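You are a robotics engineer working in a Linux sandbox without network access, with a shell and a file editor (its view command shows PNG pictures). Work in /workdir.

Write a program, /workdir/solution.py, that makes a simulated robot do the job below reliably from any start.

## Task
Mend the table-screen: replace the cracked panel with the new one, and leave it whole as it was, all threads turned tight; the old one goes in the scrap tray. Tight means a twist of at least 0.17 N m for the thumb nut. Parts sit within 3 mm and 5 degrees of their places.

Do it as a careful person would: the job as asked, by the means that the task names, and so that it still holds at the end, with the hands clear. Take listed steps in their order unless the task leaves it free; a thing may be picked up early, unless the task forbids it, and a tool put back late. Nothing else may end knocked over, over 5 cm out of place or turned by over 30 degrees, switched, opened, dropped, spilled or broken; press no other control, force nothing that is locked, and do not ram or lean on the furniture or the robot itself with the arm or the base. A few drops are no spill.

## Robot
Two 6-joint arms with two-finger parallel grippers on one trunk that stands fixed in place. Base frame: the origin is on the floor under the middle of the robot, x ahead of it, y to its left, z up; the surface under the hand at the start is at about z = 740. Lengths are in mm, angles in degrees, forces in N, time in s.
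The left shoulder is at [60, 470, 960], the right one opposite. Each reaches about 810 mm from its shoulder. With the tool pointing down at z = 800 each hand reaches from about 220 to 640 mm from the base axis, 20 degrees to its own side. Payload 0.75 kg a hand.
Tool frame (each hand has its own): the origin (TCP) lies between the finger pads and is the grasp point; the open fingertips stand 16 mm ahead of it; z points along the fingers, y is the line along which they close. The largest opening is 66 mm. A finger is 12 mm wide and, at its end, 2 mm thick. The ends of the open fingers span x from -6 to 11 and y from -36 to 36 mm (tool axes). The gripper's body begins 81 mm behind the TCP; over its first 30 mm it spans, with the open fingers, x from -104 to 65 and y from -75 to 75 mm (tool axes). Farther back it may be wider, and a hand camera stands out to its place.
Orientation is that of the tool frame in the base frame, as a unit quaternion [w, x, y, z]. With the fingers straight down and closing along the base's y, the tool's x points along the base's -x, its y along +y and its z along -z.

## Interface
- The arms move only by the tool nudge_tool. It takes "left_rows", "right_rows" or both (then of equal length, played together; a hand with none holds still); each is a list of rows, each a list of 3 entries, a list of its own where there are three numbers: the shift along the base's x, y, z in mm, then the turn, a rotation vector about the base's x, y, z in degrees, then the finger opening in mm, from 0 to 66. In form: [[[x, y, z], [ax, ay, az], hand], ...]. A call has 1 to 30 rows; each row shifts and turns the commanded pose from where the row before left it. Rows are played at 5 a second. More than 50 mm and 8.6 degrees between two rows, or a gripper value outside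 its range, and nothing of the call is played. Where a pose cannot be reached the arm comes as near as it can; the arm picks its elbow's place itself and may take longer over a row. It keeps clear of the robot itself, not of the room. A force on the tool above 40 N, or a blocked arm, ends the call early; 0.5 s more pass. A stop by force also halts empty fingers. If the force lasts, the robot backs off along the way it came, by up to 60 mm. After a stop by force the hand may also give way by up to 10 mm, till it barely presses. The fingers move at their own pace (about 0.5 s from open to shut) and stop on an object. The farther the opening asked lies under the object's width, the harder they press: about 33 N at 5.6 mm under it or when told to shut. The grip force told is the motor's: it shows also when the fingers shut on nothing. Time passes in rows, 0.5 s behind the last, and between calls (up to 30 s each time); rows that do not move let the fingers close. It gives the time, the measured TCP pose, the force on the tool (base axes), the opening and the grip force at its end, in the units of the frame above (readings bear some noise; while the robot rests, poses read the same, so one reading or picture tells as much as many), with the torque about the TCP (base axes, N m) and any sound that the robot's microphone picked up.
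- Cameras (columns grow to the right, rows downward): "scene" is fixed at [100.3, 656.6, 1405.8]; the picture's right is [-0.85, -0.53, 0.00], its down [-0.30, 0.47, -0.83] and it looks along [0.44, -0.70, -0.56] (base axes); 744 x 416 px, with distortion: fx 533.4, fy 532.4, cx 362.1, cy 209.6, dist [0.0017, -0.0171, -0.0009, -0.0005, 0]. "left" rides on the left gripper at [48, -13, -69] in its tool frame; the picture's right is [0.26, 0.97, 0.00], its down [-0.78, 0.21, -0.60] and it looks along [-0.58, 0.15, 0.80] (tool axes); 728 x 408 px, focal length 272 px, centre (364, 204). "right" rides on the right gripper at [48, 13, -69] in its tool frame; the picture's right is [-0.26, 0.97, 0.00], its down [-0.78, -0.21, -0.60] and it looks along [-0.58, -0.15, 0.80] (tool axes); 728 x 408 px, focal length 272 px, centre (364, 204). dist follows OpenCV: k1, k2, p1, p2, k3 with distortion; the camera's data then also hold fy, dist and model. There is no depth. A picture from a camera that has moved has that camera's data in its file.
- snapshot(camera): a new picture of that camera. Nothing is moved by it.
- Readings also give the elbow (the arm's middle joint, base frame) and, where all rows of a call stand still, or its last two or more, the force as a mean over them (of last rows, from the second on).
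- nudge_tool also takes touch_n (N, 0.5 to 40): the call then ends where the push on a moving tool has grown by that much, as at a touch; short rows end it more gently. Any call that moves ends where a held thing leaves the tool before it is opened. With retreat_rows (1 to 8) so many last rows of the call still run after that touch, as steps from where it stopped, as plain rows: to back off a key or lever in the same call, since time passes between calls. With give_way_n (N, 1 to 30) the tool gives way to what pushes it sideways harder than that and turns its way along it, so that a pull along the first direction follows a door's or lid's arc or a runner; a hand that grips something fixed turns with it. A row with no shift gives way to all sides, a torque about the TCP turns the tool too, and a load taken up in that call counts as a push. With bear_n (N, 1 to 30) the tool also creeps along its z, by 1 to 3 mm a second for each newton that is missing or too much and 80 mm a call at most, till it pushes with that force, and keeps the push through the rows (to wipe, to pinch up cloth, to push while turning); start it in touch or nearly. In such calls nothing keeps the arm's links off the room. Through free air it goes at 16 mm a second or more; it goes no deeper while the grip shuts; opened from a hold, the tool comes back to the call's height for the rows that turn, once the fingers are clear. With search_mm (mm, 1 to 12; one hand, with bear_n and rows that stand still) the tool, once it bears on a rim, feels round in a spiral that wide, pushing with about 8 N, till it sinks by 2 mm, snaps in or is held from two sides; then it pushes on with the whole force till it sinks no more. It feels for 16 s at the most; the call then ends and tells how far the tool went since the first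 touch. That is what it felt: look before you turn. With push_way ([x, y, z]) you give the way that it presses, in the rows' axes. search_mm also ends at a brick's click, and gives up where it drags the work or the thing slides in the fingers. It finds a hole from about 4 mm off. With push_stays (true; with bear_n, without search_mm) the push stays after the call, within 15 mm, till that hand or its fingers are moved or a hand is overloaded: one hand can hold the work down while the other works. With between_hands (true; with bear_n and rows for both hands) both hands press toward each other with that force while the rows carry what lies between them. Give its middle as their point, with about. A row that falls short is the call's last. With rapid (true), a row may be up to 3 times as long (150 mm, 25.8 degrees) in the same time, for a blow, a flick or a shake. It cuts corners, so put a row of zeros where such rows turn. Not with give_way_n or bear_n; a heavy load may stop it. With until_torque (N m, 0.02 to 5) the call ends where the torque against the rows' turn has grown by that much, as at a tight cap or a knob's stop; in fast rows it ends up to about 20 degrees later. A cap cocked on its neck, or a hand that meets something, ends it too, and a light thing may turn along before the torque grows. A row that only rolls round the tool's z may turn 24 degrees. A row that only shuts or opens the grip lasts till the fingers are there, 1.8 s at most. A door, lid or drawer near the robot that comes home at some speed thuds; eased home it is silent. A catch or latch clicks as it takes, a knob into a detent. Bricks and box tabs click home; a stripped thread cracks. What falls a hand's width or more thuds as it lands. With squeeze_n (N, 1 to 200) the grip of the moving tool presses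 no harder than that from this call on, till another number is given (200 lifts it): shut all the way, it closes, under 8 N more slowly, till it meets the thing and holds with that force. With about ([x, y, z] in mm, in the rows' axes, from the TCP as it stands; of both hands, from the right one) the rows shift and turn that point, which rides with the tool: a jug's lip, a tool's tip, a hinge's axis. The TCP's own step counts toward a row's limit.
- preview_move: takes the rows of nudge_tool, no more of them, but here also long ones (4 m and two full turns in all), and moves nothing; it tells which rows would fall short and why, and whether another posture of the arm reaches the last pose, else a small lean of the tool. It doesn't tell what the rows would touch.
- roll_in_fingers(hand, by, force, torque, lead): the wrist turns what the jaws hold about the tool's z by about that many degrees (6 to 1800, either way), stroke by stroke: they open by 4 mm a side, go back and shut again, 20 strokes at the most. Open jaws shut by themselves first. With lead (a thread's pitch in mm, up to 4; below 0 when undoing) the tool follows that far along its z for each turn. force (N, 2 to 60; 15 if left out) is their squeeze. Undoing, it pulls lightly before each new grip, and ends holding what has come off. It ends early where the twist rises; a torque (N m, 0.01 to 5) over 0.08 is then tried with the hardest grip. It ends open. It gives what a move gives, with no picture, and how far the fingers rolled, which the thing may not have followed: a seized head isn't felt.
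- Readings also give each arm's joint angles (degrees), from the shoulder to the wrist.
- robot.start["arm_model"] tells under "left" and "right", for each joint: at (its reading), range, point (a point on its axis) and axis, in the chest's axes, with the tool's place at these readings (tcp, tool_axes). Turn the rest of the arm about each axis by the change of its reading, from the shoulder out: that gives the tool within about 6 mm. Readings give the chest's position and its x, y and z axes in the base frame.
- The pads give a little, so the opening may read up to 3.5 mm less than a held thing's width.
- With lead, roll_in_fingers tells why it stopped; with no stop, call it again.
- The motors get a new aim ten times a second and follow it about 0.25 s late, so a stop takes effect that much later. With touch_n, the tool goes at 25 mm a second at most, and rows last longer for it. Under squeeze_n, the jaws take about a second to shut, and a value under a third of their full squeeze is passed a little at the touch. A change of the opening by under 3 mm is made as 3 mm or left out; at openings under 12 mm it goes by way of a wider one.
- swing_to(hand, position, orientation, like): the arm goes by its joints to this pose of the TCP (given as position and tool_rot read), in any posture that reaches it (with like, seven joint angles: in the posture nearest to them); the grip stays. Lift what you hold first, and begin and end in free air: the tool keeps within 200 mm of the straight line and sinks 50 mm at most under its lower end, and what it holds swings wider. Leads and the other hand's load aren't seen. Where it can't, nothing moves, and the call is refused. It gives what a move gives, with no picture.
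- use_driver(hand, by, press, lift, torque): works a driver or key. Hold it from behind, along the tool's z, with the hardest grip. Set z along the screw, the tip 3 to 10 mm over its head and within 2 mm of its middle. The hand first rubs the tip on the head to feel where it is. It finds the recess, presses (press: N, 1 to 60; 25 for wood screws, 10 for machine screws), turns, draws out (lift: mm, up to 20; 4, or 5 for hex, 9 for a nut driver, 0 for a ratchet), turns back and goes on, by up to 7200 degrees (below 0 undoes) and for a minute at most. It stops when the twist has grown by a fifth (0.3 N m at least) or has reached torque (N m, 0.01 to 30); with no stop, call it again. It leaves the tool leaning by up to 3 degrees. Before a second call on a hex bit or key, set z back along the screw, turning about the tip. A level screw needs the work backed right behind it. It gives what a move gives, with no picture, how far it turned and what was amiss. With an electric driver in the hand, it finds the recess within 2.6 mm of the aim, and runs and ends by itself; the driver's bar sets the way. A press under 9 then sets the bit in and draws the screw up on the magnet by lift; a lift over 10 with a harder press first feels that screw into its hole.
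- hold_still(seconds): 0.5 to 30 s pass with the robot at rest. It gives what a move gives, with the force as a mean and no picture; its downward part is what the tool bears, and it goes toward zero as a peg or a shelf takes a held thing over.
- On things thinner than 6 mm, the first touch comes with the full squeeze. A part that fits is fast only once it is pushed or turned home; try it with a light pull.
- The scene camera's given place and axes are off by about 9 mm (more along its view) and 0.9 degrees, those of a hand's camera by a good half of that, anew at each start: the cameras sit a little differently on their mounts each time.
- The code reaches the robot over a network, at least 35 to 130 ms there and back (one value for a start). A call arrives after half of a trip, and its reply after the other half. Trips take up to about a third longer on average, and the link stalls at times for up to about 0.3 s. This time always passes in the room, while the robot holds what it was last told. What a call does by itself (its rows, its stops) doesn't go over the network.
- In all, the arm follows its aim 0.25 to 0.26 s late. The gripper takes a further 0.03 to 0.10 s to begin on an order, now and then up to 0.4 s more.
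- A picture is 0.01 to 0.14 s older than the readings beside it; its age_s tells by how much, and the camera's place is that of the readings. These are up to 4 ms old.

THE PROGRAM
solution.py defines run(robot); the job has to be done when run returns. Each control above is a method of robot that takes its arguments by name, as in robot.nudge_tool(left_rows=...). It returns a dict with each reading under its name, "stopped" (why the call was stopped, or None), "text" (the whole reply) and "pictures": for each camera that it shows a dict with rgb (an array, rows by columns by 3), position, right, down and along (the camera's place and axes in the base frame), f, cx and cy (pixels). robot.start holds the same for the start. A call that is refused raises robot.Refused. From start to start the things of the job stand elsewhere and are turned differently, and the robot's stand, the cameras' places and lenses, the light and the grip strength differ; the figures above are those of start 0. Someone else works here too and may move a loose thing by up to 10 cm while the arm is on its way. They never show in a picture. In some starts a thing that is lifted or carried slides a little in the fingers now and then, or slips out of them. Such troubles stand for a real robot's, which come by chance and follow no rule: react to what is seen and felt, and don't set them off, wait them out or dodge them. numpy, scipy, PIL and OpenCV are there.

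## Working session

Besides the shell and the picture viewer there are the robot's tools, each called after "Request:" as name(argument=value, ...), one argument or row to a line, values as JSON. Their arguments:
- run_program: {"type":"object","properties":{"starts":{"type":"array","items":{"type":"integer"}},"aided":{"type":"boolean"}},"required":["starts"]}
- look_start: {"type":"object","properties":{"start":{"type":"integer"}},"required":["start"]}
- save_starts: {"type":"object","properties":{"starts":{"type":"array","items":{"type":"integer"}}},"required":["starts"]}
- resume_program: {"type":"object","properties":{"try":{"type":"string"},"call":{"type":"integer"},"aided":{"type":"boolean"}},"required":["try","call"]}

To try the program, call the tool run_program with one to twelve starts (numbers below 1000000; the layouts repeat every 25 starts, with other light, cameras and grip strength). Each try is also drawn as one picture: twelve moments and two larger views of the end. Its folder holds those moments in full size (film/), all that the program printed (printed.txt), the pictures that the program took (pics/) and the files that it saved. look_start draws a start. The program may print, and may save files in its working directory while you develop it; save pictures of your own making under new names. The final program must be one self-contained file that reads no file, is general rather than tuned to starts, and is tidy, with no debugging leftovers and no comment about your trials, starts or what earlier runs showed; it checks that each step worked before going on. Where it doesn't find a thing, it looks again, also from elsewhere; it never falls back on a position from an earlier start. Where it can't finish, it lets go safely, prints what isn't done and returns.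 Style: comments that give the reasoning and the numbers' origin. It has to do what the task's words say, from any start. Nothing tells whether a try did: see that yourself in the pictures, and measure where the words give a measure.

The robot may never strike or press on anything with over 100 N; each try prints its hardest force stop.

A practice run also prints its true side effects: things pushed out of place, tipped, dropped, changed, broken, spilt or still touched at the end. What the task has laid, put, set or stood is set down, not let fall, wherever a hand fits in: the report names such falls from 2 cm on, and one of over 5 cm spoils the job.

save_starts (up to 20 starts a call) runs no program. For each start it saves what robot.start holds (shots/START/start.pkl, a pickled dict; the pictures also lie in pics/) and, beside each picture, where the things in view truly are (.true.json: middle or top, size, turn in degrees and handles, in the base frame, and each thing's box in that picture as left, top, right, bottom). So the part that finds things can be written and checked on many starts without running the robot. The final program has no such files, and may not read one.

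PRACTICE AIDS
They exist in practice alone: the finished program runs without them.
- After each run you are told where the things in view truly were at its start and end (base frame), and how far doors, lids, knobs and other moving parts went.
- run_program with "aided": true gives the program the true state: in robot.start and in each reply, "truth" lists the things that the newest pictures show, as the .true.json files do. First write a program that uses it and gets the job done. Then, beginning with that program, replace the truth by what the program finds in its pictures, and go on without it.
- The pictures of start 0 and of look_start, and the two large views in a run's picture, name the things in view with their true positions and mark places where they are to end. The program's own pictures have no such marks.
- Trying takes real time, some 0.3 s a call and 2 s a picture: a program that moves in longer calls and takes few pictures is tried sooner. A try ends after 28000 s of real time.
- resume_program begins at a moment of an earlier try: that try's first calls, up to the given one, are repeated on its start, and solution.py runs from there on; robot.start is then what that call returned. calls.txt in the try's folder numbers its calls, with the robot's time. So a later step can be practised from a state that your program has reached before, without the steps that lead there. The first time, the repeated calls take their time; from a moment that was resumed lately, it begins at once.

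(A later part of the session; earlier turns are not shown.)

```bash
cd /workdir && ls && wc -l src/*.py dev/*.py && cat dev/stop.txt dev/resume.txt; cat dev/build.sh; cat dev/e7.py; cat dev/harness.py
```

```text
L0014_07l.jpg
L0014_13l.jpg
L0016_01r.jpg
L0016_08l.jpg
L0016_09l.jpg
L0016_09r.jpg
L0016_14l.jpg
L0016_15l.jpg
L0018_01r.jpg
L0018_02r.jpg
L0018_10l.jpg
L0018_10r.jpg
L0018_15r.jpg
L0018_16l.jpg
L0021_11l.jpg
L0021_11r.jpg
L0021_16l.jpg
L0021_17l.jpg
L0023_03l.jpg
L0023_04l.jpg
L0023_12r.jpg
L0023_17r.jpg
L0025_05l.jpg
L0025_13r.jpg
L0030_06r.jpg
L0030_14l.jpg
L0030_18l.jpg
L0031_12l.jpg
L0033_06l.jpg
L0033_07l.jpg
L0033_08l.jpg
L0035_18l.jpg
L0035_19l.jpg
__pycache__
dev
pics
runs
shots
solution.py
src
src_033
start0
    80 src/a_base.py
   155 src/b_shapes.py
   239 src/c_camera.py
   310 src/d_arm.py
   340 src/e_scene.py
   257 src/f_work.py
   675 src/g_job.py
    27 dev/arm.py
    31 dev/ba.py
     8 dev/calls.py
    29 dev/casts.py
    23 dev/col.py
     9 dev/common.py
    11 dev/crop.py
    30 dev/e1.py
    14 dev/e2.py
    13 dev/e3.py
    20 dev/e4.py
    12 dev/e5.py
    17 dev/e6.py
    25 dev/e7.py
    22 dev/e8.py
    14 dev/e9.py
     5 dev/ed.py
    29 dev/findtest.py
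   104 dev/fing.py
    32 dev/fric.py
    20 dev/fric2.py
    10 dev/grid.py
    15 dev/guesstest.py
    70 dev/harness.py
    12 dev/lags.py
    14 dev/lay.py
    14 dev/lib.py
     8 dev/mont.py
    10 dev/paints.py
    34 dev/pix.py
    17 dev/pixplot.py
    29 dev/plantest.py
    10 dev/plantest2.py
    13 dev/plantest3.py
    14 dev/refit.py
    23 dev/roll.py
     9 dev/showfit.py
    53 dev/stand.py
    39 dev/stats.py
    20 dev/t1.py
    30 dev/top.py
    87 dev/v0.py
    53 dev/xlib.py
    15 dev/zoom.py
  3150 total
fetch_nut
/workdir/runs/034_start12/ck_237.pkl
#!/bin/bash
# dev build: library + harness + experiment
cd /workdir; cat src/*.py dev/harness.py $1 > solution.py; python3 -m py_compile solution.py
def report(job):
    log('EST',*[f"{AB.get(t.name,t.name)}{short(t.world())}" for t in job.scene.things if t.placed() and t.parent is None and t.name not in('leaflet','holder')])
STOP=open('/workdir/dev/stop.txt').read().split()
def begin(robot):
    if robot.start.get('time',0)>0:
        job=restore(robot,open('/workdir/dev/resume.txt').read().strip())
    else:
        robot=DEV['rec']=Rec(robot); job=Job(robot); job.calibrate()
    return job
def exp(robot):
    job=begin(robot); troubles=0
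    for k in range(60):
        try:
            step=job.next_step()
            if step is None: print('done'); break
            if step[0].__name__ in STOP and k>0: break
            checkpoint(job,f"{DEV['rec'].n}"); log('STEP',step[0].__name__,*[getattr(a,'name','') for a in step[1:]])
            step[0](*step[1:])
        except (Trouble,robot.Refused) as e:
            log('TROUBLE',e); print('TROUBLE',e); troubles+=1; checkpoint(job,f"{DEV['rec'].n}t")
            if troubles>4: break
            job.recover()
    for arm in job.arms:
        if not STOP: job.retire(arm)
    report(job)
# ---- development harness ----
import pickle, time, os, sys
np.set_printoptions(precision=2,suppress=True,linewidth=220)
class Rec:
    def __init__(s,robot,n=0): s.r=robot; s.start=robot.start; s.Refused=robot.Refused; s.n=n; s.time=robot.start.get('time',0); s.truth=robot.start.get('truth')
    def __getattr__(s,name):
        if name.startswith('_') or name=='r': raise AttributeError(name)
        def call(**k):
            s.n+=1; r=getattr(s.r,name)(**k); s.time=r.get('time',s.time); s.last=r
            if r.get('truth'): s.truth=r['truth']
            CALLS.append((s.n,name,{a:b for a,b in k.items()},{a:b for a,b in r.items() if a not in('pictures','text','truth')},[l for l in r['text'].split('\n') if not l.startswith(('left','right','time:','chest'))]))
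            return r
        return call
    def __getstate__(s): return dict(n=s.n,time=s.time)
    def __setstate__(s,d): s.__dict__.update(d)
AB={'left thumb nut':'nutL','right thumb nut':'nutR','cracked panel':'old','new panel':'new','scrap tray':'tray'}
CALLS=[]; LAGS=[]; DEV={}
def log(*a):
    with open('log.txt','a') as f: print(f"[{DEV['rec'].n} {DEV['rec'].time:.0f}s]",*a,file=f)
def short(M): return f"({M[0,3]:.1f},{M[1,3]:.1f},{M[2,3]:.1f}|{' '.join('%.1f'%v for v in turn_of(M[:3,:3]))})"
def truth(name):
    t=DEV['rec'].truth or []; t=t if isinstance(t,list) else t['things']
    return [(x['centre'],x.get('yaw'),x.get('tilt')) for x in t if x['name']==name and 'centre' in x]
def overlay(scene,arm,shot,things,text=''):
    im=np.uint8(shot.rgb).copy(); o,own=scene.outline(arm,shot,things)
    if len(own):
        way,found=shot.find_edges(o,2)
        for p,w,f in zip(o.pixels,way,found): cv2.circle(im,tuple(np.int32(p*16)),14,(0,0,255) if f and abs(w)<1.2 else (255,0,0),-1,cv2.LINE_AA,4)
    cv2.putText(im,text,(4,400),0,.42,(255,255,0),1,cv2.LINE_AA); return im
_fit=Scene.fit
def fit_logged(self,arm,shot,things,*a,**k):
    n=DEV['rec'].n; DEV['k']=DEV.get('k',0)+1; tag=f"{n:04d}_{DEV['k']%100:02d}{arm.name[0]}"
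    if DEV.get('dump',True):
        keep=self.__dict__.pop('shot',None)
        pickle.dump((self,self.arms.index(arm),[self.things.index(t) for t in things],cv2.imencode('.png',np.uint8(shot.rgb))[1]),open(f'L{tag}.pkl','wb'))
        self.shot=keep
    t=time.process_time(); sh=_fit(self,arm,shot,things,*a,**k)
    txt=('%.2f ' if sh else 'FAIL %.2f ')%self.share+' '.join(f"{AB.get(t.name,t.name)}:{v:.2f}/{self.seen[t]:.0f}" for t,v in self.shares.items() if self.seen[t]>0)
    if DEV.get('verbose',True): log('  fit',arm.name[0],txt,f's{self.surprise:.1f}',*[f'{AB.get(t.name,t.name)}{short(t.pose)}' for t in things if not isinstance(t.parent,Thing)])
    cv2.imwrite(f'L{tag}.jpg',overlay(self,arm,shot,things,tag+' '+txt)[...,::-1],[1,88]); return sh
Scene.fit=fit_logged
_follow=Arm.follow
def follow_logged(self,path,*a,**k):
    _follow(self,path,*a,**k)
    if DEV.get('moves'): log('  move',self.name[0],len(path),'miss',between(self.tool_at(path[-1]),self.world()))
Arm.follow=follow_logged
def finish(): pickle.dump((CALLS,LAGS),open('calls.pkl','wb'))
def checkpoint(obj,name):
    sc=getattr(obj,'scene',obj); keep=sc.__dict__.pop('shot',None)
    pickle.dump(obj,open(f'ck_{name}.pkl','wb')); sc.shot=keep; log('CHECKPOINT',name)
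def restore(robot,path):
    class U(pickle.Unpickler):
        def find_class(s,m,n): return globals()[n] if n in globals() and not m.startswith(('numpy','scipy','builtins')) else super().find_class(m,n)
    obj=U(open(path,'rb')).load(); rec=getattr(obj,'scene',obj).robot
    if robot is not None: rec.r=robot; rec.start=robot.start; rec.Refused=robot.Refused; rec.truth=robot.start.get('truth')
    DEV['rec']=rec; return obj
def register():
    import types
    m=sys.modules['solmod']=types.ModuleType('solmod')
    for n,c in list(globals().items()):
        if isinstance(c,type) and c.__module__==__name__: c.__module__='solmod'; setattr(m,n,c)
def run(robot):
    register()
    try: exp(robot)
    except Exception as e:
        import traceback; log(traceback.format_exc()); print('CRASH',repr(e)[:150])
    finally: finish()

def report(job,*names):
    log('EST',*[f"{t.name}{short(t.world())}" for t in job.scene.things if t.placed() and t.name in names])
```

```bash
cd /workdir && cat src/g_job.py
```

```text
# ---------------------------------------------------------------------------------------------
# The job
# ---------------------------------------------------------------------------------------------
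FINGERTIP = np.array([3.5, 0, TIP])  # the middle of the shut fingers' ends
NUT_GRIP = pose((0, 0, TIP + 3.5), DOWN)  # fingertips just under the nut's twelve-sided head
NUT_WIDE, RAIL_WIDE, POST_WIDE, PANEL_WIDE = 25.0, 24.0, 21.5, 6.0
NUT_OPEN, RAIL_OPEN, PANEL_OPEN = 36, 44, 30
NUT_FREE = 158.0  # six turns of 1 mm over the rail the nut leaves the thread
STROKE = 168.0    # the last joint turns this far either way
# The twist read at a tight nut: the task's 0.17 N m, 0.04 for the wrist's own friction, 0.04 for the
# hand's weight on the nut, and a margin. The fingers only slip round the nut at about 0.55.
TIGHT = 0.32


def edge_grips(height, offsets, leans):
    """Grips across an upright plate with the fingertips at this height, the most upright first.

    The hand leans within the plate's plane, which gives it up to 100 mm more reach. Its camera
    is kept on the upper side.
    """
    choices = sorted(product(offsets, leans, (1, -1)), key=lambda c: 1.5 * c[0] + c[1])
    return [pose((0, side * offset, height), turn([-side * lean, 0, 0]) @ turn(UP * 90 * side) @ DOWN)
            @ pose(-FINGERTIP) for offset, lean, side in choices]


RAIL_GRIPS = edge_grips(3.5, (0,), (0, 10, 20, 30))
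POST_GRIPS = edge_grips(95, (79,), (60, 70))
PANEL_GRIPS = edge_grips(PANEL_HIGH - 25, (0, 15, 30), (0, 10, 20, 30))
PANEL_OUT = POST_TOP - BASE_TOP  # the panel is out of its grooves when it has risen so far
RAIL_OUT = STUD_TOP - POST_TOP   # and the rail off the studs
HALF_TURN = upright(0, 0, 0, 180)


class Job(Worker):
    def __init__(self, robot):
        self.stand = Thing("screen", stand_shape(), yaws=range(-81, 90, 9))
        self.rail = Thing("rail", rail_shape())
        self.nuts = [Thing(f"{side} thumb nut", nut_shape(), yaws=[0]) for side in ("left", "right")]
        self.old = Thing("cracked panel", panel_shape())
        self.new = Thing("new panel", panel_shape(), pose(UP * HOLDER_FLOOR), range(0, 180, 6))
        self.holder = Thing("holder", holder_shape())
        self.tray = Thing("scrap tray", tray_shape())
        self.leaflet = Thing("leaflet", leaflet_shape())
        super().__init__(robot, [self.stand, self.rail, *self.nuts, self.old, self.new,
                                 self.holder, self.tray, self.leaflet])
        self.seats = {self.rail: pose(UP * POST_TOP), self.old: pose(UP * BASE_TOP), self.new: pose(UP * BASE_TOP),
                      self.nuts[0]: pose((0, STUD_Y, RAIL_TOP)), self.nuts[1]: pose((0, -STUD_Y, RAIL_TOP))}
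        for thing in (self.rail, self.old, *self.nuts):
            self.scene.put(thing, self.stand, self.seats[thing], [0.1, 0.1, 0.1, 0.3, 0.3, 0.15])
        self.scene.put(self.holder, self.new, np.eye(4), [0.01] * 6)
        self.screen_home, self.surveyed, self.shaken, self.tight = None, False, False, set()

    # -- survey --

    def calibrate(self):
        """Find each camera's true mount from its own fingers, seen wide and half open."""
        start = self.scene.robot.start
        for arm in self.arms:
            shots = [(start["pictures"][arm.name]["rgb"], arm.width)]
            arm.swing(arm.posture(self.home(arm)))
            for opening in (24, 50):
                arm.grip(opening)
                shots.append((self.scene.robot.snapshot(camera=arm.name)["pictures"][arm.name]["rgb"], arm.width))
            arm.grip(66)
            arm.camera.calibrate(shots)

    def survey(self):
        scene, stand = self.scene, self.stand
        first = self.search(stand)
        scene.put(self.leaflet, None, stand.world(), [0.01] * 6)
        # Each arm sees the screen from two sides, which tells how far its joints' readings are off.
        # These pictures also show the bare table before the screen, and where to seek the rest.
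        hints = {self.tray: (0, None), self.new: (0, None)}
        for arm in (first, self.other(first)):
            for aim, heading, pitch in (((-90, 0, 40), -80 * arm.side, 50), (stand.middle, 0, 70)):
                self.make_way(arm)
                if self.face(arm, apply(stand.world(), aim), heading, pitch, 360) and scene.look(arm, stand):
                    scene.note_table(arm, scene.shot)
                    for thing, (best, _) in hints.items():
                        where, area, shown = scene.guess(arm, scene.shot, thing, table_grid((420, 0), (220, 650), 16))
                        if area * shown > best:
                            hints[thing] = area * shown, where
        self.screen_home = stand.world()
        scene.put(self.leaflet, None, self.screen_home, [0.01] * 6)
        for thing, (_, where) in hints.items():
            thing.pose = where
            self.search(thing)
        # Wherever the screen stands, there is table.
        scene.bare[stand.shape[0].gap(apply(inv(stand.world()), scene.cells + UP * 10)) < 25] = 1
        self.surveyed = True

    # -- reach --

    def strain(self):
        """How far the arms have to stretch at most, for the nuts and the panels' ways out and in."""
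        top = self.stand.world() @ pose(UP * (POST_TOP + 14))
        arms = [self.by_nearness(thing.world()[:3, 3])[0] for thing in (self.tray, self.holder)]
        return max([min(arm.stretch(top @ grip) for grip in PANEL_GRIPS) for arm in arms]
                   + [self.nut_arm(nut).stretch(self.over_stud(nut)) for nut in self.nuts])

    def parking_plan(self):
        """Places for the parts that are still to come off or are in a hand, or None.

        Where room is scarce, the long rail has to have the first pick.
        """
        hands = {}
        for thing in (*self.nuts, self.rail):
            if thing.parent in self.arms:
                hands[thing] = thing.parent, inv(thing.pose) if thing is self.rail else NUT_GRIP
            elif thing.parent is self.old.parent is self.stand:
                hands[thing] = self.rail_hand() if thing is self.rail else (self.nut_arm(thing), NUT_GRIP)
        for order in (list(hands), list(hands)[::-1]):
            plan, taken = {}, []
            for thing in order:
                arm, grip = hands[thing]
                where = plan[thing] = self.parking(arm, thing, grip, taken)
                if where is None:
                    break
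                taken += [(prism, where) for prism in thing.shape]
                taken += [(prism, where @ grip) for prism in gripper_shape(RAIL_OPEN) if prism.middle[2] > 0]
            else:
                return plan
        return None

    def choose(self, thing, grips, places, opening, arms=None, but=()):
        """The first arm and grip that can have a thing at all these poses, with room for the hand."""
        for arm in arms or self.by_nearness(places[0][:3, 3]):
            obstacles = self.scene.solids([other for other in self.scene.things
                                           if not any(map(other.rides_on, (thing, *but, *self.arms)))])
            for spare, grip in product((25, 0), grips):
                tools = [place @ grip for place in places]
                if (all(arm.stretch(tool) < REACH - spare for tool in tools)
                        and all(arm.posture(tool) is not None for tool in tools)
                        and all(room(tool, hand(opening), obstacles) > 2 for tool in tools)):
                    return arm, grip
        raise Trouble(f"no grip on the {thing.name} is within reach")

    def place_for_screen(self, suits):
        """The nearest place on the table to which the screen can slide and at which it suits."""
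        stand, here, gaps = self.stand, self.stand.world(), self.bare_gap()
        others = self.scene.solids([thing for thing in self.scene.things
                                    if not thing.rides_on(stand) and thing is not self.leaflet])
        places = [shifted(self.screen_home, shift) for shift in product(range(-160, 21, 10), range(-100, 101, 10), [0])]
        try:
            for where in [here] + sorted(places, key=lambda where: norm((where - here)[:3, 3])):
                stand.pose = where
                way = [(stand.shape[2], shifted(where, part * (here - where)[:3, 3])) for part in (0, 0.25, 0.5, 0.75)]
                if suits() and (where is here or (self.on_bare(gaps, apply(where, [(-30, 0, 0)]))[0] > 10
                                                  and clearance(way, others, 6) >= 6)):
                    return where
        finally:
            stand.pose = here
        raise Trouble("there is no place where the arms reach all of the screen")

    def slide_screen(self, where, arms):
        """Take the screen by a post and slide it to this place. The hand keeps hold of it."""
        stand = self.stand
        for arm in arms:
            with suppress(Trouble):
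                own_side = [grip for grip in POST_GRIPS if grip[1, 3] * arm.side > 0]
                _, grip = self.choose(stand, own_side, [stand.world(), where], RAIL_OPEN, [arm])
                break
        else:
            raise Trouble("no post of the screen is within reach")
        self.locate(arm, stand)
        self.reach_round(arm, stand, grip, RAIL_OPEN, (50,))
        self.clasp(arm, stand, POST_WIDE)
        self.take(arm, stand, grip)
        beyond = np.zeros(3)
        for _ in range(4):
            # Only the place and the turn about the vertical are changed, so the base stays flat.
            here = stand.world()
            slide = upright(*where[:2, 3], 0, yaw_of(where)) @ inv(upright(*here[:2, 3], 0, yaw_of(here)))
            way = (where - here)[:3, 3] * [1, 1, 0]
            if norm(way) < 5 and abs(yaw_of(slide)) < 5:
                break
            # The screen's drag holds the soft arm back, so it is aimed beyond, by what was missed so far.
            beyond += way * min(0.7, (8 if beyond.any() else 4) / max(norm(way), 1))
            arm.line(shifted(slide @ arm.world(), beyond), 30, learn=False)
            self.scene.loosen(stand, on_table(1, 2))
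            self.see(arm, stand)
            log('slid', short(stand.world()), 'to', short(where))
        arm.relax()
        return arm

    def move_screen(self, where):
        self.leave(self.slide_screen(where, self.by_nearness(self.tray.world()[:3, 3])))

    def draw_near(self):
        """Bring the screen to where the arms reach all of it, and have room to park its parts."""
        self.move_screen(self.place_for_screen(lambda: self.strain() < REACH - 8 and self.parking_plan() is not None))

    def leave(self, arm):
        """Let go of a thing that stands on the table, back off and see that it stands there."""
        thing = self.held(arm)
        where = thing.world()
        arm.relax()
        arm.grip(RAIL_OPEN)
        self.scene.put(thing, None, upright(*where[:2, 3], TABLE, yaw_of(where)), on_table(3, 2))
        self.back_off(arm, 50)
        self.see(arm, thing)

    def parking(self, arm, thing, grip, taken):
        """The best pose on bare table at which this hand can set a thing down, or None."""
        scene, gaps = self.scene, self.bare_gap()
        # Beyond the tray the table may end, and a wooden floor looks just like it.
        x, y = scene.cells[..., 0], scene.cells[..., 1]
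        places = scene.cells[(gaps > 15) & (x < self.screen_home[0, 3] + 30)
                             & (y > self.tray.world()[1, 3]) & (y < self.holder.world()[1, 3] + 170)]
        others = [other for other in scene.things if other is not thing and other.parent not in self.arms]
        obstacles = scene.solids(others) + taken + [(PLATFORM, np.eye(4))]
        outline = np.concatenate([prism.points[::12] for prism in thing.shape] + [apply(grip, [(3, 25, TIP), (3, -25, TIP)])])
        palm = np.array(list(product(np.linspace(-104, 65, 6), np.linspace(-75, 75, 6), [-81])))
        options = []
        for yaw in (0, 90, 180, -90) if thing is self.rail else range(0, 360, 45):
            # All places are first judged at once, by a few points of the thing and the hand.
            turned = upright(0, 0, 0, yaw)
            wrist = apply(turned @ grip, (0, 0, -arm.hand_length)) + UP * 60
            edge = self.on_bare(gaps, places[:, None] + apply(turned, outline)).min(1)
            fit = np.flatnonzero((edge > 6) & (norm(places + wrist - arm.shoulder, axis=1) < REACH - 10))
            points = places[fit, None] + apply(turned, np.r_[outline, apply(grip, palm)])
            free = np.min([prism.gap(apply(inv(frame), points)).min(1) for prism, frame in obstacles], 0)
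            cost = (norm(places[fit] - thing.world()[:3, 3], axis=1)
                    + 8 * np.maximum(20 - edge[fit], 0) + 8 * np.maximum(25 - free, 0))
            options += [(cost[k], *places[fit[k]], yaw) for k in np.flatnonzero(free > 10)]
        for _, *place in sorted(options):
            where = upright(*place)
            solids = [(prism, where) for prism in thing.shape] + [(prism, where @ grip) for prism in gripper_shape(RAIL_OPEN)]
            if clearance(solids, obstacles, 10) >= 10 and arm.posture(where @ grip) is not None:
                return where
        return None

    def park(self, arm):
        thing = self.held(arm)
        if thing in self.nuts:
            thing.pose = pose(thing.pose[:3, 3], inv(NUT_GRIP)[:3, :3])  # a round thing has no turn of its own
        plan = self.parking_plan()
        if plan is None:
            raise Trouble(f"there is no bare place for the {thing.name}")
        where = plan[thing]
        log('park at', short(where))
        self.travel(arm, shifted(self.bring(arm, where), UP * 45))
        arm.line(shifted(self.bring(arm, where), UP * (12 if thing in self.nuts else 20)), 60)
        touched = arm.touch_down(self.bring(arm, where), 10)
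        log('touch at', short(thing.world()))
        # It may have slid in the fingers, by as much as they overlap it, and so touch that much sooner.
        if not touched or thing.world()[2, 3] > TABLE + (10 if thing in self.nuts else 22):
            self.scene.bare[norm(self.scene.cells - where[:3, 3], axis=2) < 60] = 0
            self.rise(arm, 55)
            raise Trouble(f"there is no bare table under the {thing.name}")
        self.leave(arm)

    # -- nuts --

    def nut_pose(self, arm, nut):
        """The grip on a nut with the hand turned as it is."""
        return upright(*nut.world()[:3, 3], yaw_of(arm.world() @ pose(axes=DOWN))) @ NUT_GRIP

    def nut_height(self, nut):
        return (inv(self.stand.world()) @ nut.world())[2, 3]

    def over_stud(self, nut):
        """The hand's pose with the nut 12 mm over the tip of its stud."""
        return self.stand.world() @ shifted(self.seats[nut], UP * 25) @ NUT_GRIP

    def nut_arm(self, nut):
        return min(self.arms, key=lambda arm: arm.stretch(self.over_stud(nut)))

    def wind_back(self, arm, nut, way):
        """Open, turn the hand back for a stroke this way round, and centre it on the nut anew."""
< truncated lines 271-376 >
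    def lying(leaning):
        """The pose of a leaning panel when it has sunk flat about its lower edge."""
        flat = leaning[:3, 2] * [1, 1, 0]
        flat /= norm(flat)
        face = UP * np.sign(leaning[2, 0])
        return pose((*leaning[:2, 3], TABLE + TRAY_FLOOR + 3), np.c_[face, np.cross(flat, face), flat])

    def fetch(self, thing, grips, opening, width, entry):
        """Pick up the new panel or the rail, by a grip with which the hand can also set it in."""
        self.locate(self.by_nearness(thing.world()[:3, 3])[0], thing)
        where, seat = thing.world(), self.stand.world() @ self.seats[thing]
        options = []
        for flip in (np.eye(4), HALF_TURN):
            places = [where, shifted(where, UP * 60), seat @ flip, shifted(seat, UP * (entry + 14)) @ flip]
            with suppress(Trouble):
                arm, grip = self.choose(thing, grips, places, opening)
                roll = arm.posture(where @ grip)[5] - arm.posture(seat @ flip @ grip)[5]
                options.append((arm.stretch(where @ grip) + 3 * tilt_of(grip) + abs(roll) / 10, arm, grip))
        if not options:
            raise Trouble(f"no grip on the {thing.name} is within reach")
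        _, arm, grip = min(options, key=lambda option: option[0])
        self.reach_round(arm, thing, grip, opening, (60,))
        self.clasp(arm, thing, width)
        if self.holder.parent is thing:
            self.scene.hand_over(self.holder, None, on_table(3, 2))
        self.take(arm, thing, grip)
        self.rise(arm, 45, 30)
        return arm

    def seat_for(self, arm, thing):
        """The thing's seat, turned whichever way round the hand reaches better."""
        seats = [self.seats[thing] @ flip for flip in (np.eye(4), HALF_TURN)]
        return min(seats, key=lambda seat: arm.stretch(self.bring(arm, self.stand.world() @ seat)))

    def watch(self, arm, thing, seat):
        """Have the other hand's camera look on from two sides while this one sets a thing in."""
        helper, stand = self.other(arm), self.stand
        keep_out = [(prism, self.bring(arm, stand.world() @ shifted(seat, UP * height)))
                    for prism in gripper_shape(RAIL_OPEN) for height in (0, 60)]
        target = apply(stand.world(), (0, 25 * helper.side, POST_TOP - 10))
        helper.grip(66)
        self.scene.unsettle(stand, 2, 1)
        self.scene.unsettle(thing, 6, 5)
        if self.face(helper, target, yaw_of(stand.world()) + 15 * arm.side, 30, 250, keep_out):
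            self.scene.look(helper, thing, stand)
        if not self.face(helper, target, yaw_of(stand.world()) + 60 * arm.side, 30, 250, keep_out):
            raise Trouble(f"the {helper.name} arm finds no place to look from")
        self.see(helper, thing, stand)

    def miss(self, thing, seat):
        """How far a thing is from its seat, in the screen's axes."""
        return between(seat, inv(self.stand.world()) @ thing.world())

    def set_in(self, arm):
        """Lower the held rail onto its studs, or the held panel into its grooves."""
        thing, stand, helper = self.held(arm), self.stand, self.other(arm)
        seat = self.seat_for(arm, thing)
        # The round tips of the studs guide the rail. The panel has only 1 mm of play either way, so it
        # is tilted: its near corner goes in first, well inside, and is slid out to the groove's back.
        entry, tilt, inside, outside = (RAIL_OUT, 0, 0, 0) if thing is self.rail else (PANEL_OUT, 4, -4, 2.5)
        corners = np.array([[0, side * PANEL_HALF, seat[2, 3]] for side in (helper.side, arm.side)])

        def over(height, tilt=0, out=0, across=0, swing=0):
            """The tool's pose for the near corner at this height, and the far one raised or swung."""
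            axes = turn([arm.side * tilt, 0, swing / (2 * PANEL_HALF * RAD)])
            corner = pose(corners[0] + [across, helper.side * out, height], axes)
            return self.bring(arm, stand.world() @ corner @ pose(-corners[0]) @ seat)

        def heights(shift):
            """Look how high both corners are, after the screen may have been pushed so far."""
            self.scene.loosen(thing, [1, 1, 0.5, 0.3, 0.5, 0.5])
            self.scene.unsettle(stand, shift, shift / 2)
            self.see(helper, thing, stand)
            out = apply(inv(stand.world()) @ thing.world() @ inv(seat), corners)[:, 2] - seat[2, 3]
            log('seen', self.miss(thing, seat), out)
            return out

        # It is first held before the screen, as it may hang lower in the fingers than it was taken.
        self.make_way(arm)
        if norm(self.miss(thing, seat)[3:5]) > 10:
            if arm.stretch(over(entry + 14)) > REACH + 3:
                self.retire(arm)
                self.leave(self.slide_screen(
                    self.place_for_screen(lambda: arm.stretch(over(entry + 14)) < REACH - 8), [helper]))
            self.travel(arm, over(entry + 14, across=-35))
        self.watch(arm, thing, seat)
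        if norm(self.miss(thing, seat)[3:5]) > 10:
            if arm.stretch(over(entry + 14)) > REACH + 3:
                raise Trouble(f"the {thing.name} has slid, and its seat is out of reach")
            arm.line(over(entry + 12, across=self.miss(thing, seat)[3]), 40)
            arm.line(over(entry + 12), 40)
        if heights(0.3).max() > entry - 4:
            # The camera tells the way across to about 1 mm; tries after the second go round that.
            for across in (0, 0, 1.3, -1.3, 2.3, -2.3):
                arm.settle(over(entry + 5, tilt, inside, across), 0.8, 2)
                heights(0.3)
                arm.settle(over(entry + 5, tilt, inside, across), 0.6, 4)
                arm.line(over(entry - 6, tilt, inside, across), 12, learn=False)
                if heights(0.7)[0] < entry - 3:
                    break
            else:
                raise Trouble(f"the {thing.name} doesn't go in")
            for swing in (0, 0, 1.5, -1.5, 2.7, -2.7):
                arm.line(over(entry - 6, tilt, outside, 0, swing), 10, learn=False)
                arm.line(over(entry - 10, 0, 0.8 * outside, 0, swing), 6, learn=False)
                if heights(1).max() < entry - 5:
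                    break
            else:
                arm.line(over(entry + 10), 20)
                raise Trouble(f"the {thing.name} goes in at one end only")
        for height in (entry / 2, -2, -8, -16):
            arm.line(over(min(height, self.miss(thing, seat)[5])), 30, learn=False)
            left = heights(2).max()
            if left < 2:
                break
        arm.relax()
        if left > 15:
            raise Trouble(f"the {thing.name} sticks half way in")
        arm.grip(RAIL_OPEN)
        self.scene.put(thing, stand, seat, [0.5, 0.3, 0.3, 0.4, 0.6, 2])
        self.rise(arm, 50)
        self.see(helper, stand)
        log('free', self.miss(thing, seat))

    # -- nuts, going on --

    def fetch_nut(self, nut):
        arm = self.nut_arm(nut)
        self.locate(arm, nut, 220)
        where = nut.pose = upright(*nut.pose[:3, 3], 0)
        grips = [upright(0, 0, 0, yaw) @ NUT_GRIP for yaw in (0, 45, -45, 90, -90, 135, -135, 180)]
        arm, grip = self.choose(nut, grips, [where, shifted(where, UP * 60)], RAIL_OPEN, [arm])
        self.reach_round(arm, nut, grip, RAIL_OPEN, (45, 20))
        self.clasp(arm, nut, NUT_WIDE)
        self.take(arm, nut, grip)
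        nut.pose = pose(nut.pose[:3, 3], inv(NUT_GRIP)[:3, :3])
        self.rise(arm, 40)

    def start_nut(self, arm):
        """Slip the held nut over the tip of its stud, and give it a first turn under light pressure."""
        nut, stand = self.held(arm), self.stand

        def over(height):
            place = apply(stand.world() @ self.seats[nut], UP * (height - RAIL_TOP))
            return self.bring(arm, upright(*place, yaw_of(nut.world())))

        self.make_way(arm)
        self.travel(arm, self.over_stud(nut))
        self.scene.unsettle(stand, 2, 1)
        self.scene.unsettle(nut, 2.5, 3)
        self.see(arm, nut, stand)
        arm.roll(-arm.spin * STROKE)
        self.see(arm, nut, stand)
        for attempt in range(6):
            arm.settle(over(STUD_TOP + 4), 0.8, 2)
            self.see(arm, nut, stand)
            log('hover', self.miss(nut, self.seats[nut]))
            arm.settle(over(STUD_TOP + 4), 0.5, 4)
            log('settled', self.miss(nut, self.seats[nut]))
            arm.line(over(NUT_FREE - 5), 12, learn=False, ease=False)
            log('lowered', self.miss(nut, self.seats[nut]))
            self.scene.loosen(stand, on_table(0.7, 0.5))
            self.scene.loosen(nut, [1, 1, 0, 0.3, 0.3, 1])
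            self.see(arm, nut, stand)
            log('seen', self.miss(nut, self.seats[nut]))
            if self.nut_height(nut) < STUD_TOP - 3:
                break
        else:
            raise Trouble(f"the {nut.name} doesn't go onto its stud")
        self.scene.put(nut, stand, shifted(self.seats[nut], UP * (NUT_FREE - RAIL_TOP)), [0.1, 0.1, 0.1, 0.3, 0.3, 2])
        arm.roll(arm.spin * STROKE)
        arm.relax()
        self.run_down(arm, nut, NUT_FREE - 2.5)
        self.back_off(arm, 25)

    def run_down(self, arm, nut, height):
        """Spin a nut down to this height with a light grip. The hand ends open and wound back."""
        for count in range(12):
            self.wind_back(arm, nut, arm.spin)
            log('stroke', count, '%.2f' % self.nut_height(nut), short(self.stand.world()))
            if self.nut_height(nut) < height:
                return
            # If three strokes haven't brought it down, it is pressed into its thread once more.
            if count % 3 == 2 and self.nut_height(nut) > NUT_FREE - 1.2:
                self.clasp(arm, nut, NUT_WIDE)
                arm.line(shifted(arm.world(), -UP * 5), 20, learn=False, ease=False)
                arm.roll(arm.spin * STROKE)
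                arm.relax()
            else:
                self.clasp(arm, nut, NUT_WIDE, 12)
                arm.roll(arm.spin * STROKE)
        raise Trouble(f"the {nut.name} doesn't take its thread")

    def tighten(self, nut):
        """Screw a nut down with the hand of its own side, while the other hand holds the screen.

        Left to itself, the light screen spins round on the table at 0.13 N m.
        """
        arm = self.arms[self.nuts.index(nut)]
        helper = self.other(arm)
        self.slide_screen(self.place_for_screen(lambda: arm.stretch(self.over_stud(nut)) < REACH - 8), [helper])
        self.reach_round(arm, nut, NUT_GRIP, NUT_OPEN, (22,))
        self.run_down(arm, nut, RAIL_TOP + 1.7)
        for _ in range(5):
            if self.turn_home(arm, nut):
                break
            self.wind_back(arm, nut, arm.spin)
        else:
            raise Trouble(f"the {nut.name} doesn't get tight")
        arm.relax()
        arm.grip(NUT_OPEN)
        self.see(arm, nut)
        log('tight at', self.nut_height(nut))
        if self.nut_height(nut) > RAIL_TOP + 2:
            raise Trouble(f"the {nut.name} is tight before it is down")
        self.tight.add(nut)
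        self.back_off(arm, 22)
        self.leave(helper)

    def turn_home(self, arm, nut):
        """One stroke, step by step, with a look at the twist after each. True if the nut got tight.

        Once the nut bears on the rail, the twist grows by up to 0.02 N m a degree.
        """
        self.clasp(arm, nut, NUT_WIDE)
        last, step = 0.0, 3.0
        while arm.spin * arm.aim[5] + step < STROKE:
            arm.roll(arm.aim[5] + arm.spin * step)
            twist = abs(arm.twist)
            if twist > 0.1: log('twist %.3f q7 %.1f w %.1f' % (arm.twist, arm.q[5], arm.width), truth('thumb nut'))
            if min(twist, last) > TIGHT - 0.03 and twist + last > 2 * TIGHT:
                return True
            last, step = twist, np.clip((TIGHT - twist) / 0.022, 1.5, 2 * step)
        return False

    # -- the order of the work --

    def next_step(self):
        """What is due now, judged by where the parts are: a method and its arguments, or None."""
        stand, rail, old, new = self.stand, self.rail, self.old, self.new
        if not self.surveyed:
            return self.survey,
        if self.shaken:
            return self.look_over,
        for arm in self.arms:
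            thing = self.held(arm)
            if thing is old:
                return self.scrap_old, arm
            if thing is new or (thing is rail and new.parent is stand):
                return self.set_in, arm
            if thing in self.nuts and new.parent is rail.parent is stand:
                return self.start_nut, arm
            if thing is not None:
                return self.park, arm
        whole = all(thing.parent is stand for thing in (new, rail, *self.nuts))
        if not whole and self.strain() > REACH - 1:
            return self.draw_near,
        if old.parent is stand:
            for nut in self.nuts:
                if nut.parent is stand:
                    return (self.draw_near,) if self.parking_plan() is None else (self.unscrew, nut)
            return (self.lift_rail,) if rail.parent is stand else (self.pull_old,)
        if new.parent is not stand:
            return self.fetch, new, PANEL_GRIPS, PANEL_OPEN, PANEL_WIDE, PANEL_OUT
        if rail.parent is not stand:
            return self.fetch, rail, RAIL_GRIPS, RAIL_OPEN, RAIL_WIDE, RAIL_OUT
        for nut in self.nuts:
            if nut.parent is not stand:
                return self.fetch_nut, nut
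        # The nut that is nearer to its own arm comes first: the screen may have to slide for the other.
        for arm, nut in sorted(zip(self.arms, self.nuts), key=lambda pair: pair[0].stretch(self.over_stud(pair[1]))):
            if nut not in self.tight:
                return self.tighten, nut
        away = between(self.screen_home, stand.world())
        if norm(away[3:]) > 25 or norm(away[:3]) > 10:
            return self.move_screen, self.screen_home
        return None

    def recover(self):
        """After a trouble: stop pushing, and open each hand that has nothing to carry."""
        for arm in self.arms:
            thing = self.held(arm)
            arm.relax()
            if thing is self.stand:
                with suppress(Trouble):
                    self.leave(arm)
            elif thing is not None and arm.width < 1.5:
                self.scene.put(thing, None, upright(*thing.world()[:2, 3], TABLE, 0), on_table(30, 30))
                raise SystemError('dropped ' + thing.name)
            if self.held(arm) is None:
                arm.grip(RAIL_OPEN)
        self.shaken = True

    def look_over(self):
        """See with a free hand where the screen stands now."""
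        self.shaken = False
        free = [arm for arm in self.by_nearness(self.stand.world()[:3, 3]) if self.held(arm) is None]
        self.scene.unsettle(self.stand, 5, 5)
        self.locate(free[0], self.stand)
```

```bash
cd /workdir && sed -n 265,382p src/g_job.py
```

```text
    def nut_arm(self, nut):
        return min(self.arms, key=lambda arm: arm.stretch(self.over_stud(nut)))

    def wind_back(self, arm, nut, way):
        """Open, turn the hand back for a stroke this way round, and centre it on the nut anew."""
        arm.grip(NUT_OPEN)
        arm.roll(-way * STROKE)
        # Each stroke drags the light screen along by about 1 mm and half a degree.
        self.scene.loosen(self.stand, on_table(2, 2))
        self.scene.loosen(nut, [0, 0, 0, 0.1, 0.1, 1])
        self.see(arm, nut)
        arm.settle(self.nut_pose(arm, nut), 0.9)

    def unscrew(self, nut):
        arm = self.nut_arm(nut)
        way = -arm.spin
        self.locate(arm, nut)
        self.reach_round(arm, nut, NUT_GRIP, NUT_OPEN, (30,))
        for count in range(14):
            self.wind_back(arm, nut, way)
            free = self.nut_height(nut) > NUT_FREE - 1 and count >= 6
            log('stroke', count, '%.2f' % self.nut_height(nut), short(self.stand.pose))
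            self.clasp(arm, nut, NUT_WIDE, 200 if self.nut_height(nut) < RAIL_TOP + 0.5 else 12)
            arm.roll(way * STROKE)
            if free:
                break
        else:
            raise Trouble(f"the {nut.name} doesn't come off")
        self.clasp(arm, nut, NUT_WIDE)
        self.scene.put(nut, arm, inv(NUT_GRIP), [1.5, 1.5, 0.01, 1, 1, 1.5])
        self.rise(arm, 19, 30)
        self.see(arm, nut, self.stand)
        return arm

    # -- rail and panels --

    def rail_hand(self):
        where = self.stand.world() @ self.seats[self.rail]
        return self.choose(self.rail, RAIL_GRIPS, [where, shifted(where, UP * 55)], RAIL_OPEN, but=self.nuts)

    def lift_rail(self):
        rail = self.rail
        arm, grip = self.rail_hand()
        self.locate(arm, rail)
        self.reach_round(arm, rail, grip, RAIL_OPEN, (50,))
        self.clasp(arm, rail, RAIL_WIDE)
        self.take(arm, rail, grip)
        self.rise(arm, 45, 30)
        self.see(arm, rail, self.stand)
        return arm

    def pull_old(self):
        old = self.old
        where = old.world()
        arms = self.by_nearness(self.tray.world()[:3, 3])[:1]
        arm, grip = self.choose(old, PANEL_GRIPS, [where, shifted(where, UP * (PANEL_OUT + 12))], PANEL_OPEN, arms)
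        self.locate(arm, self.tray)
        self.locate(arm, old)
        self.reach_round(arm, old, grip, PANEL_OPEN, (50,))
        self.clasp(arm, old, PANEL_WIDE)
        self.take(arm, old, grip)
        self.rise(arm, PANEL_OUT + 12, 40)
        return arm

    def laying(self, arm, low, slope, flip, yaw):
        """The tool's poses for laying the held panel in the tray with the fingers at this slope.

        The panel's far edge is set on the tray's floor. Then the fingers open, its near edge
        lies on the lower one, and that takes it down and slips out so low over the floor.
        """
        side = self.tray.world() @ upright(0, 0, 0, yaw)
        foot, outward = side @ pose((-71, 0, TRAY_FLOOR + 3)), side[:3, 0]
        tool = self.bring(arm, foot @ pose(axes=turn([0, 90 - slope, 0])) @ flip)
        tips = apply(inv(foot) @ tool, FINGERTIP + np.outer([1, -1], [0, RAIL_OPEN / 2, 0]))
        x, _, z = tips[tips[:, 2].argmin()]
        down = (np.sqrt((PANEL_HIGH - 8) ** 2 - low ** 2) - x) * outward + (low - z) * UP
        # On the way the hand gives up its lean within the panel's plane, so that it gets lower.
        lean = np.degrees(np.arctan(tool[2, 0] / tool[2, 2]))
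        steps = [(0, 0, 0), (0.5, 0, 0), (1, 0, 0), (1, 20, 0), (1, 22, 20), (1, 26, 60)]
        return [shifted(tool, down * part + outward * out + UP * up) @ pose(FINGERTIP, turn([0, lean * part, 0]))
                @ pose(-FINGERTIP) for part, out, up in steps]

    def scrap_old(self, arm):
        tray, old = self.tray, self.old
        obstacles = self.obstacles(arm, tray) + [(prism, tray.world()) for prism in tray.shape[1:]]
        for manner in product(range(18, 50, 6), range(35, 71, 5), (np.eye(4), HALF_TURN), (90, -90)):
            way = self.laying(arm, *manner)
            hover = shifted(way[0], UP * 50)
            if all(room(tool, hand(RAIL_OPEN), obstacles) > 6 for tool in way) and arm.smooth([hover] + way):
                path = self.route(arm, hover)
                if path is not None:
                    break
        else:
            raise Trouble("the hand has no room over the scrap tray")
        log('laying', manner[:2], manner[3], [round(room(tool, hand(44), obstacles)) for tool in way])
        if DEV.get('plan'): return manner
        arm.follow(path)
        self.scene.unsettle(tray, 2, 1)
        log('tray seen', self.scene.look(arm, tray))
        way = self.laying(arm, *manner)
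        arm.line(shifted(way[0], UP * 15), 40, learn=False)
        arm.touch_down(way[0], 2)
        log('foot', short(inv(tray.world()) @ old.world()))
        self.scene.put(old, tray, inv(tray.world()) @ self.lying(old.world()), [8, 0.3, 0.3, 0.5, 8, 8])
        arm.grip(RAIL_OPEN)
        for tool in (way[2], way[3], way[5]):
            arm.line(tool, 40, learn=False)
        self.locate(arm, tray)
        log('lies', short(old.pose), self.scene.shares[old])

    @staticmethod
    def lying(leaning):
        """The pose of a leaning panel when it has sunk flat about its lower edge."""
        flat = leaning[:3, 2] * [1, 1, 0]
        flat /= norm(flat)
        face = UP * np.sign(leaning[2, 0])
        return pose((*leaning[:2, 3], TABLE + TRAY_FLOOR + 3), np.c_[face, np.cross(flat, face), flat])
```

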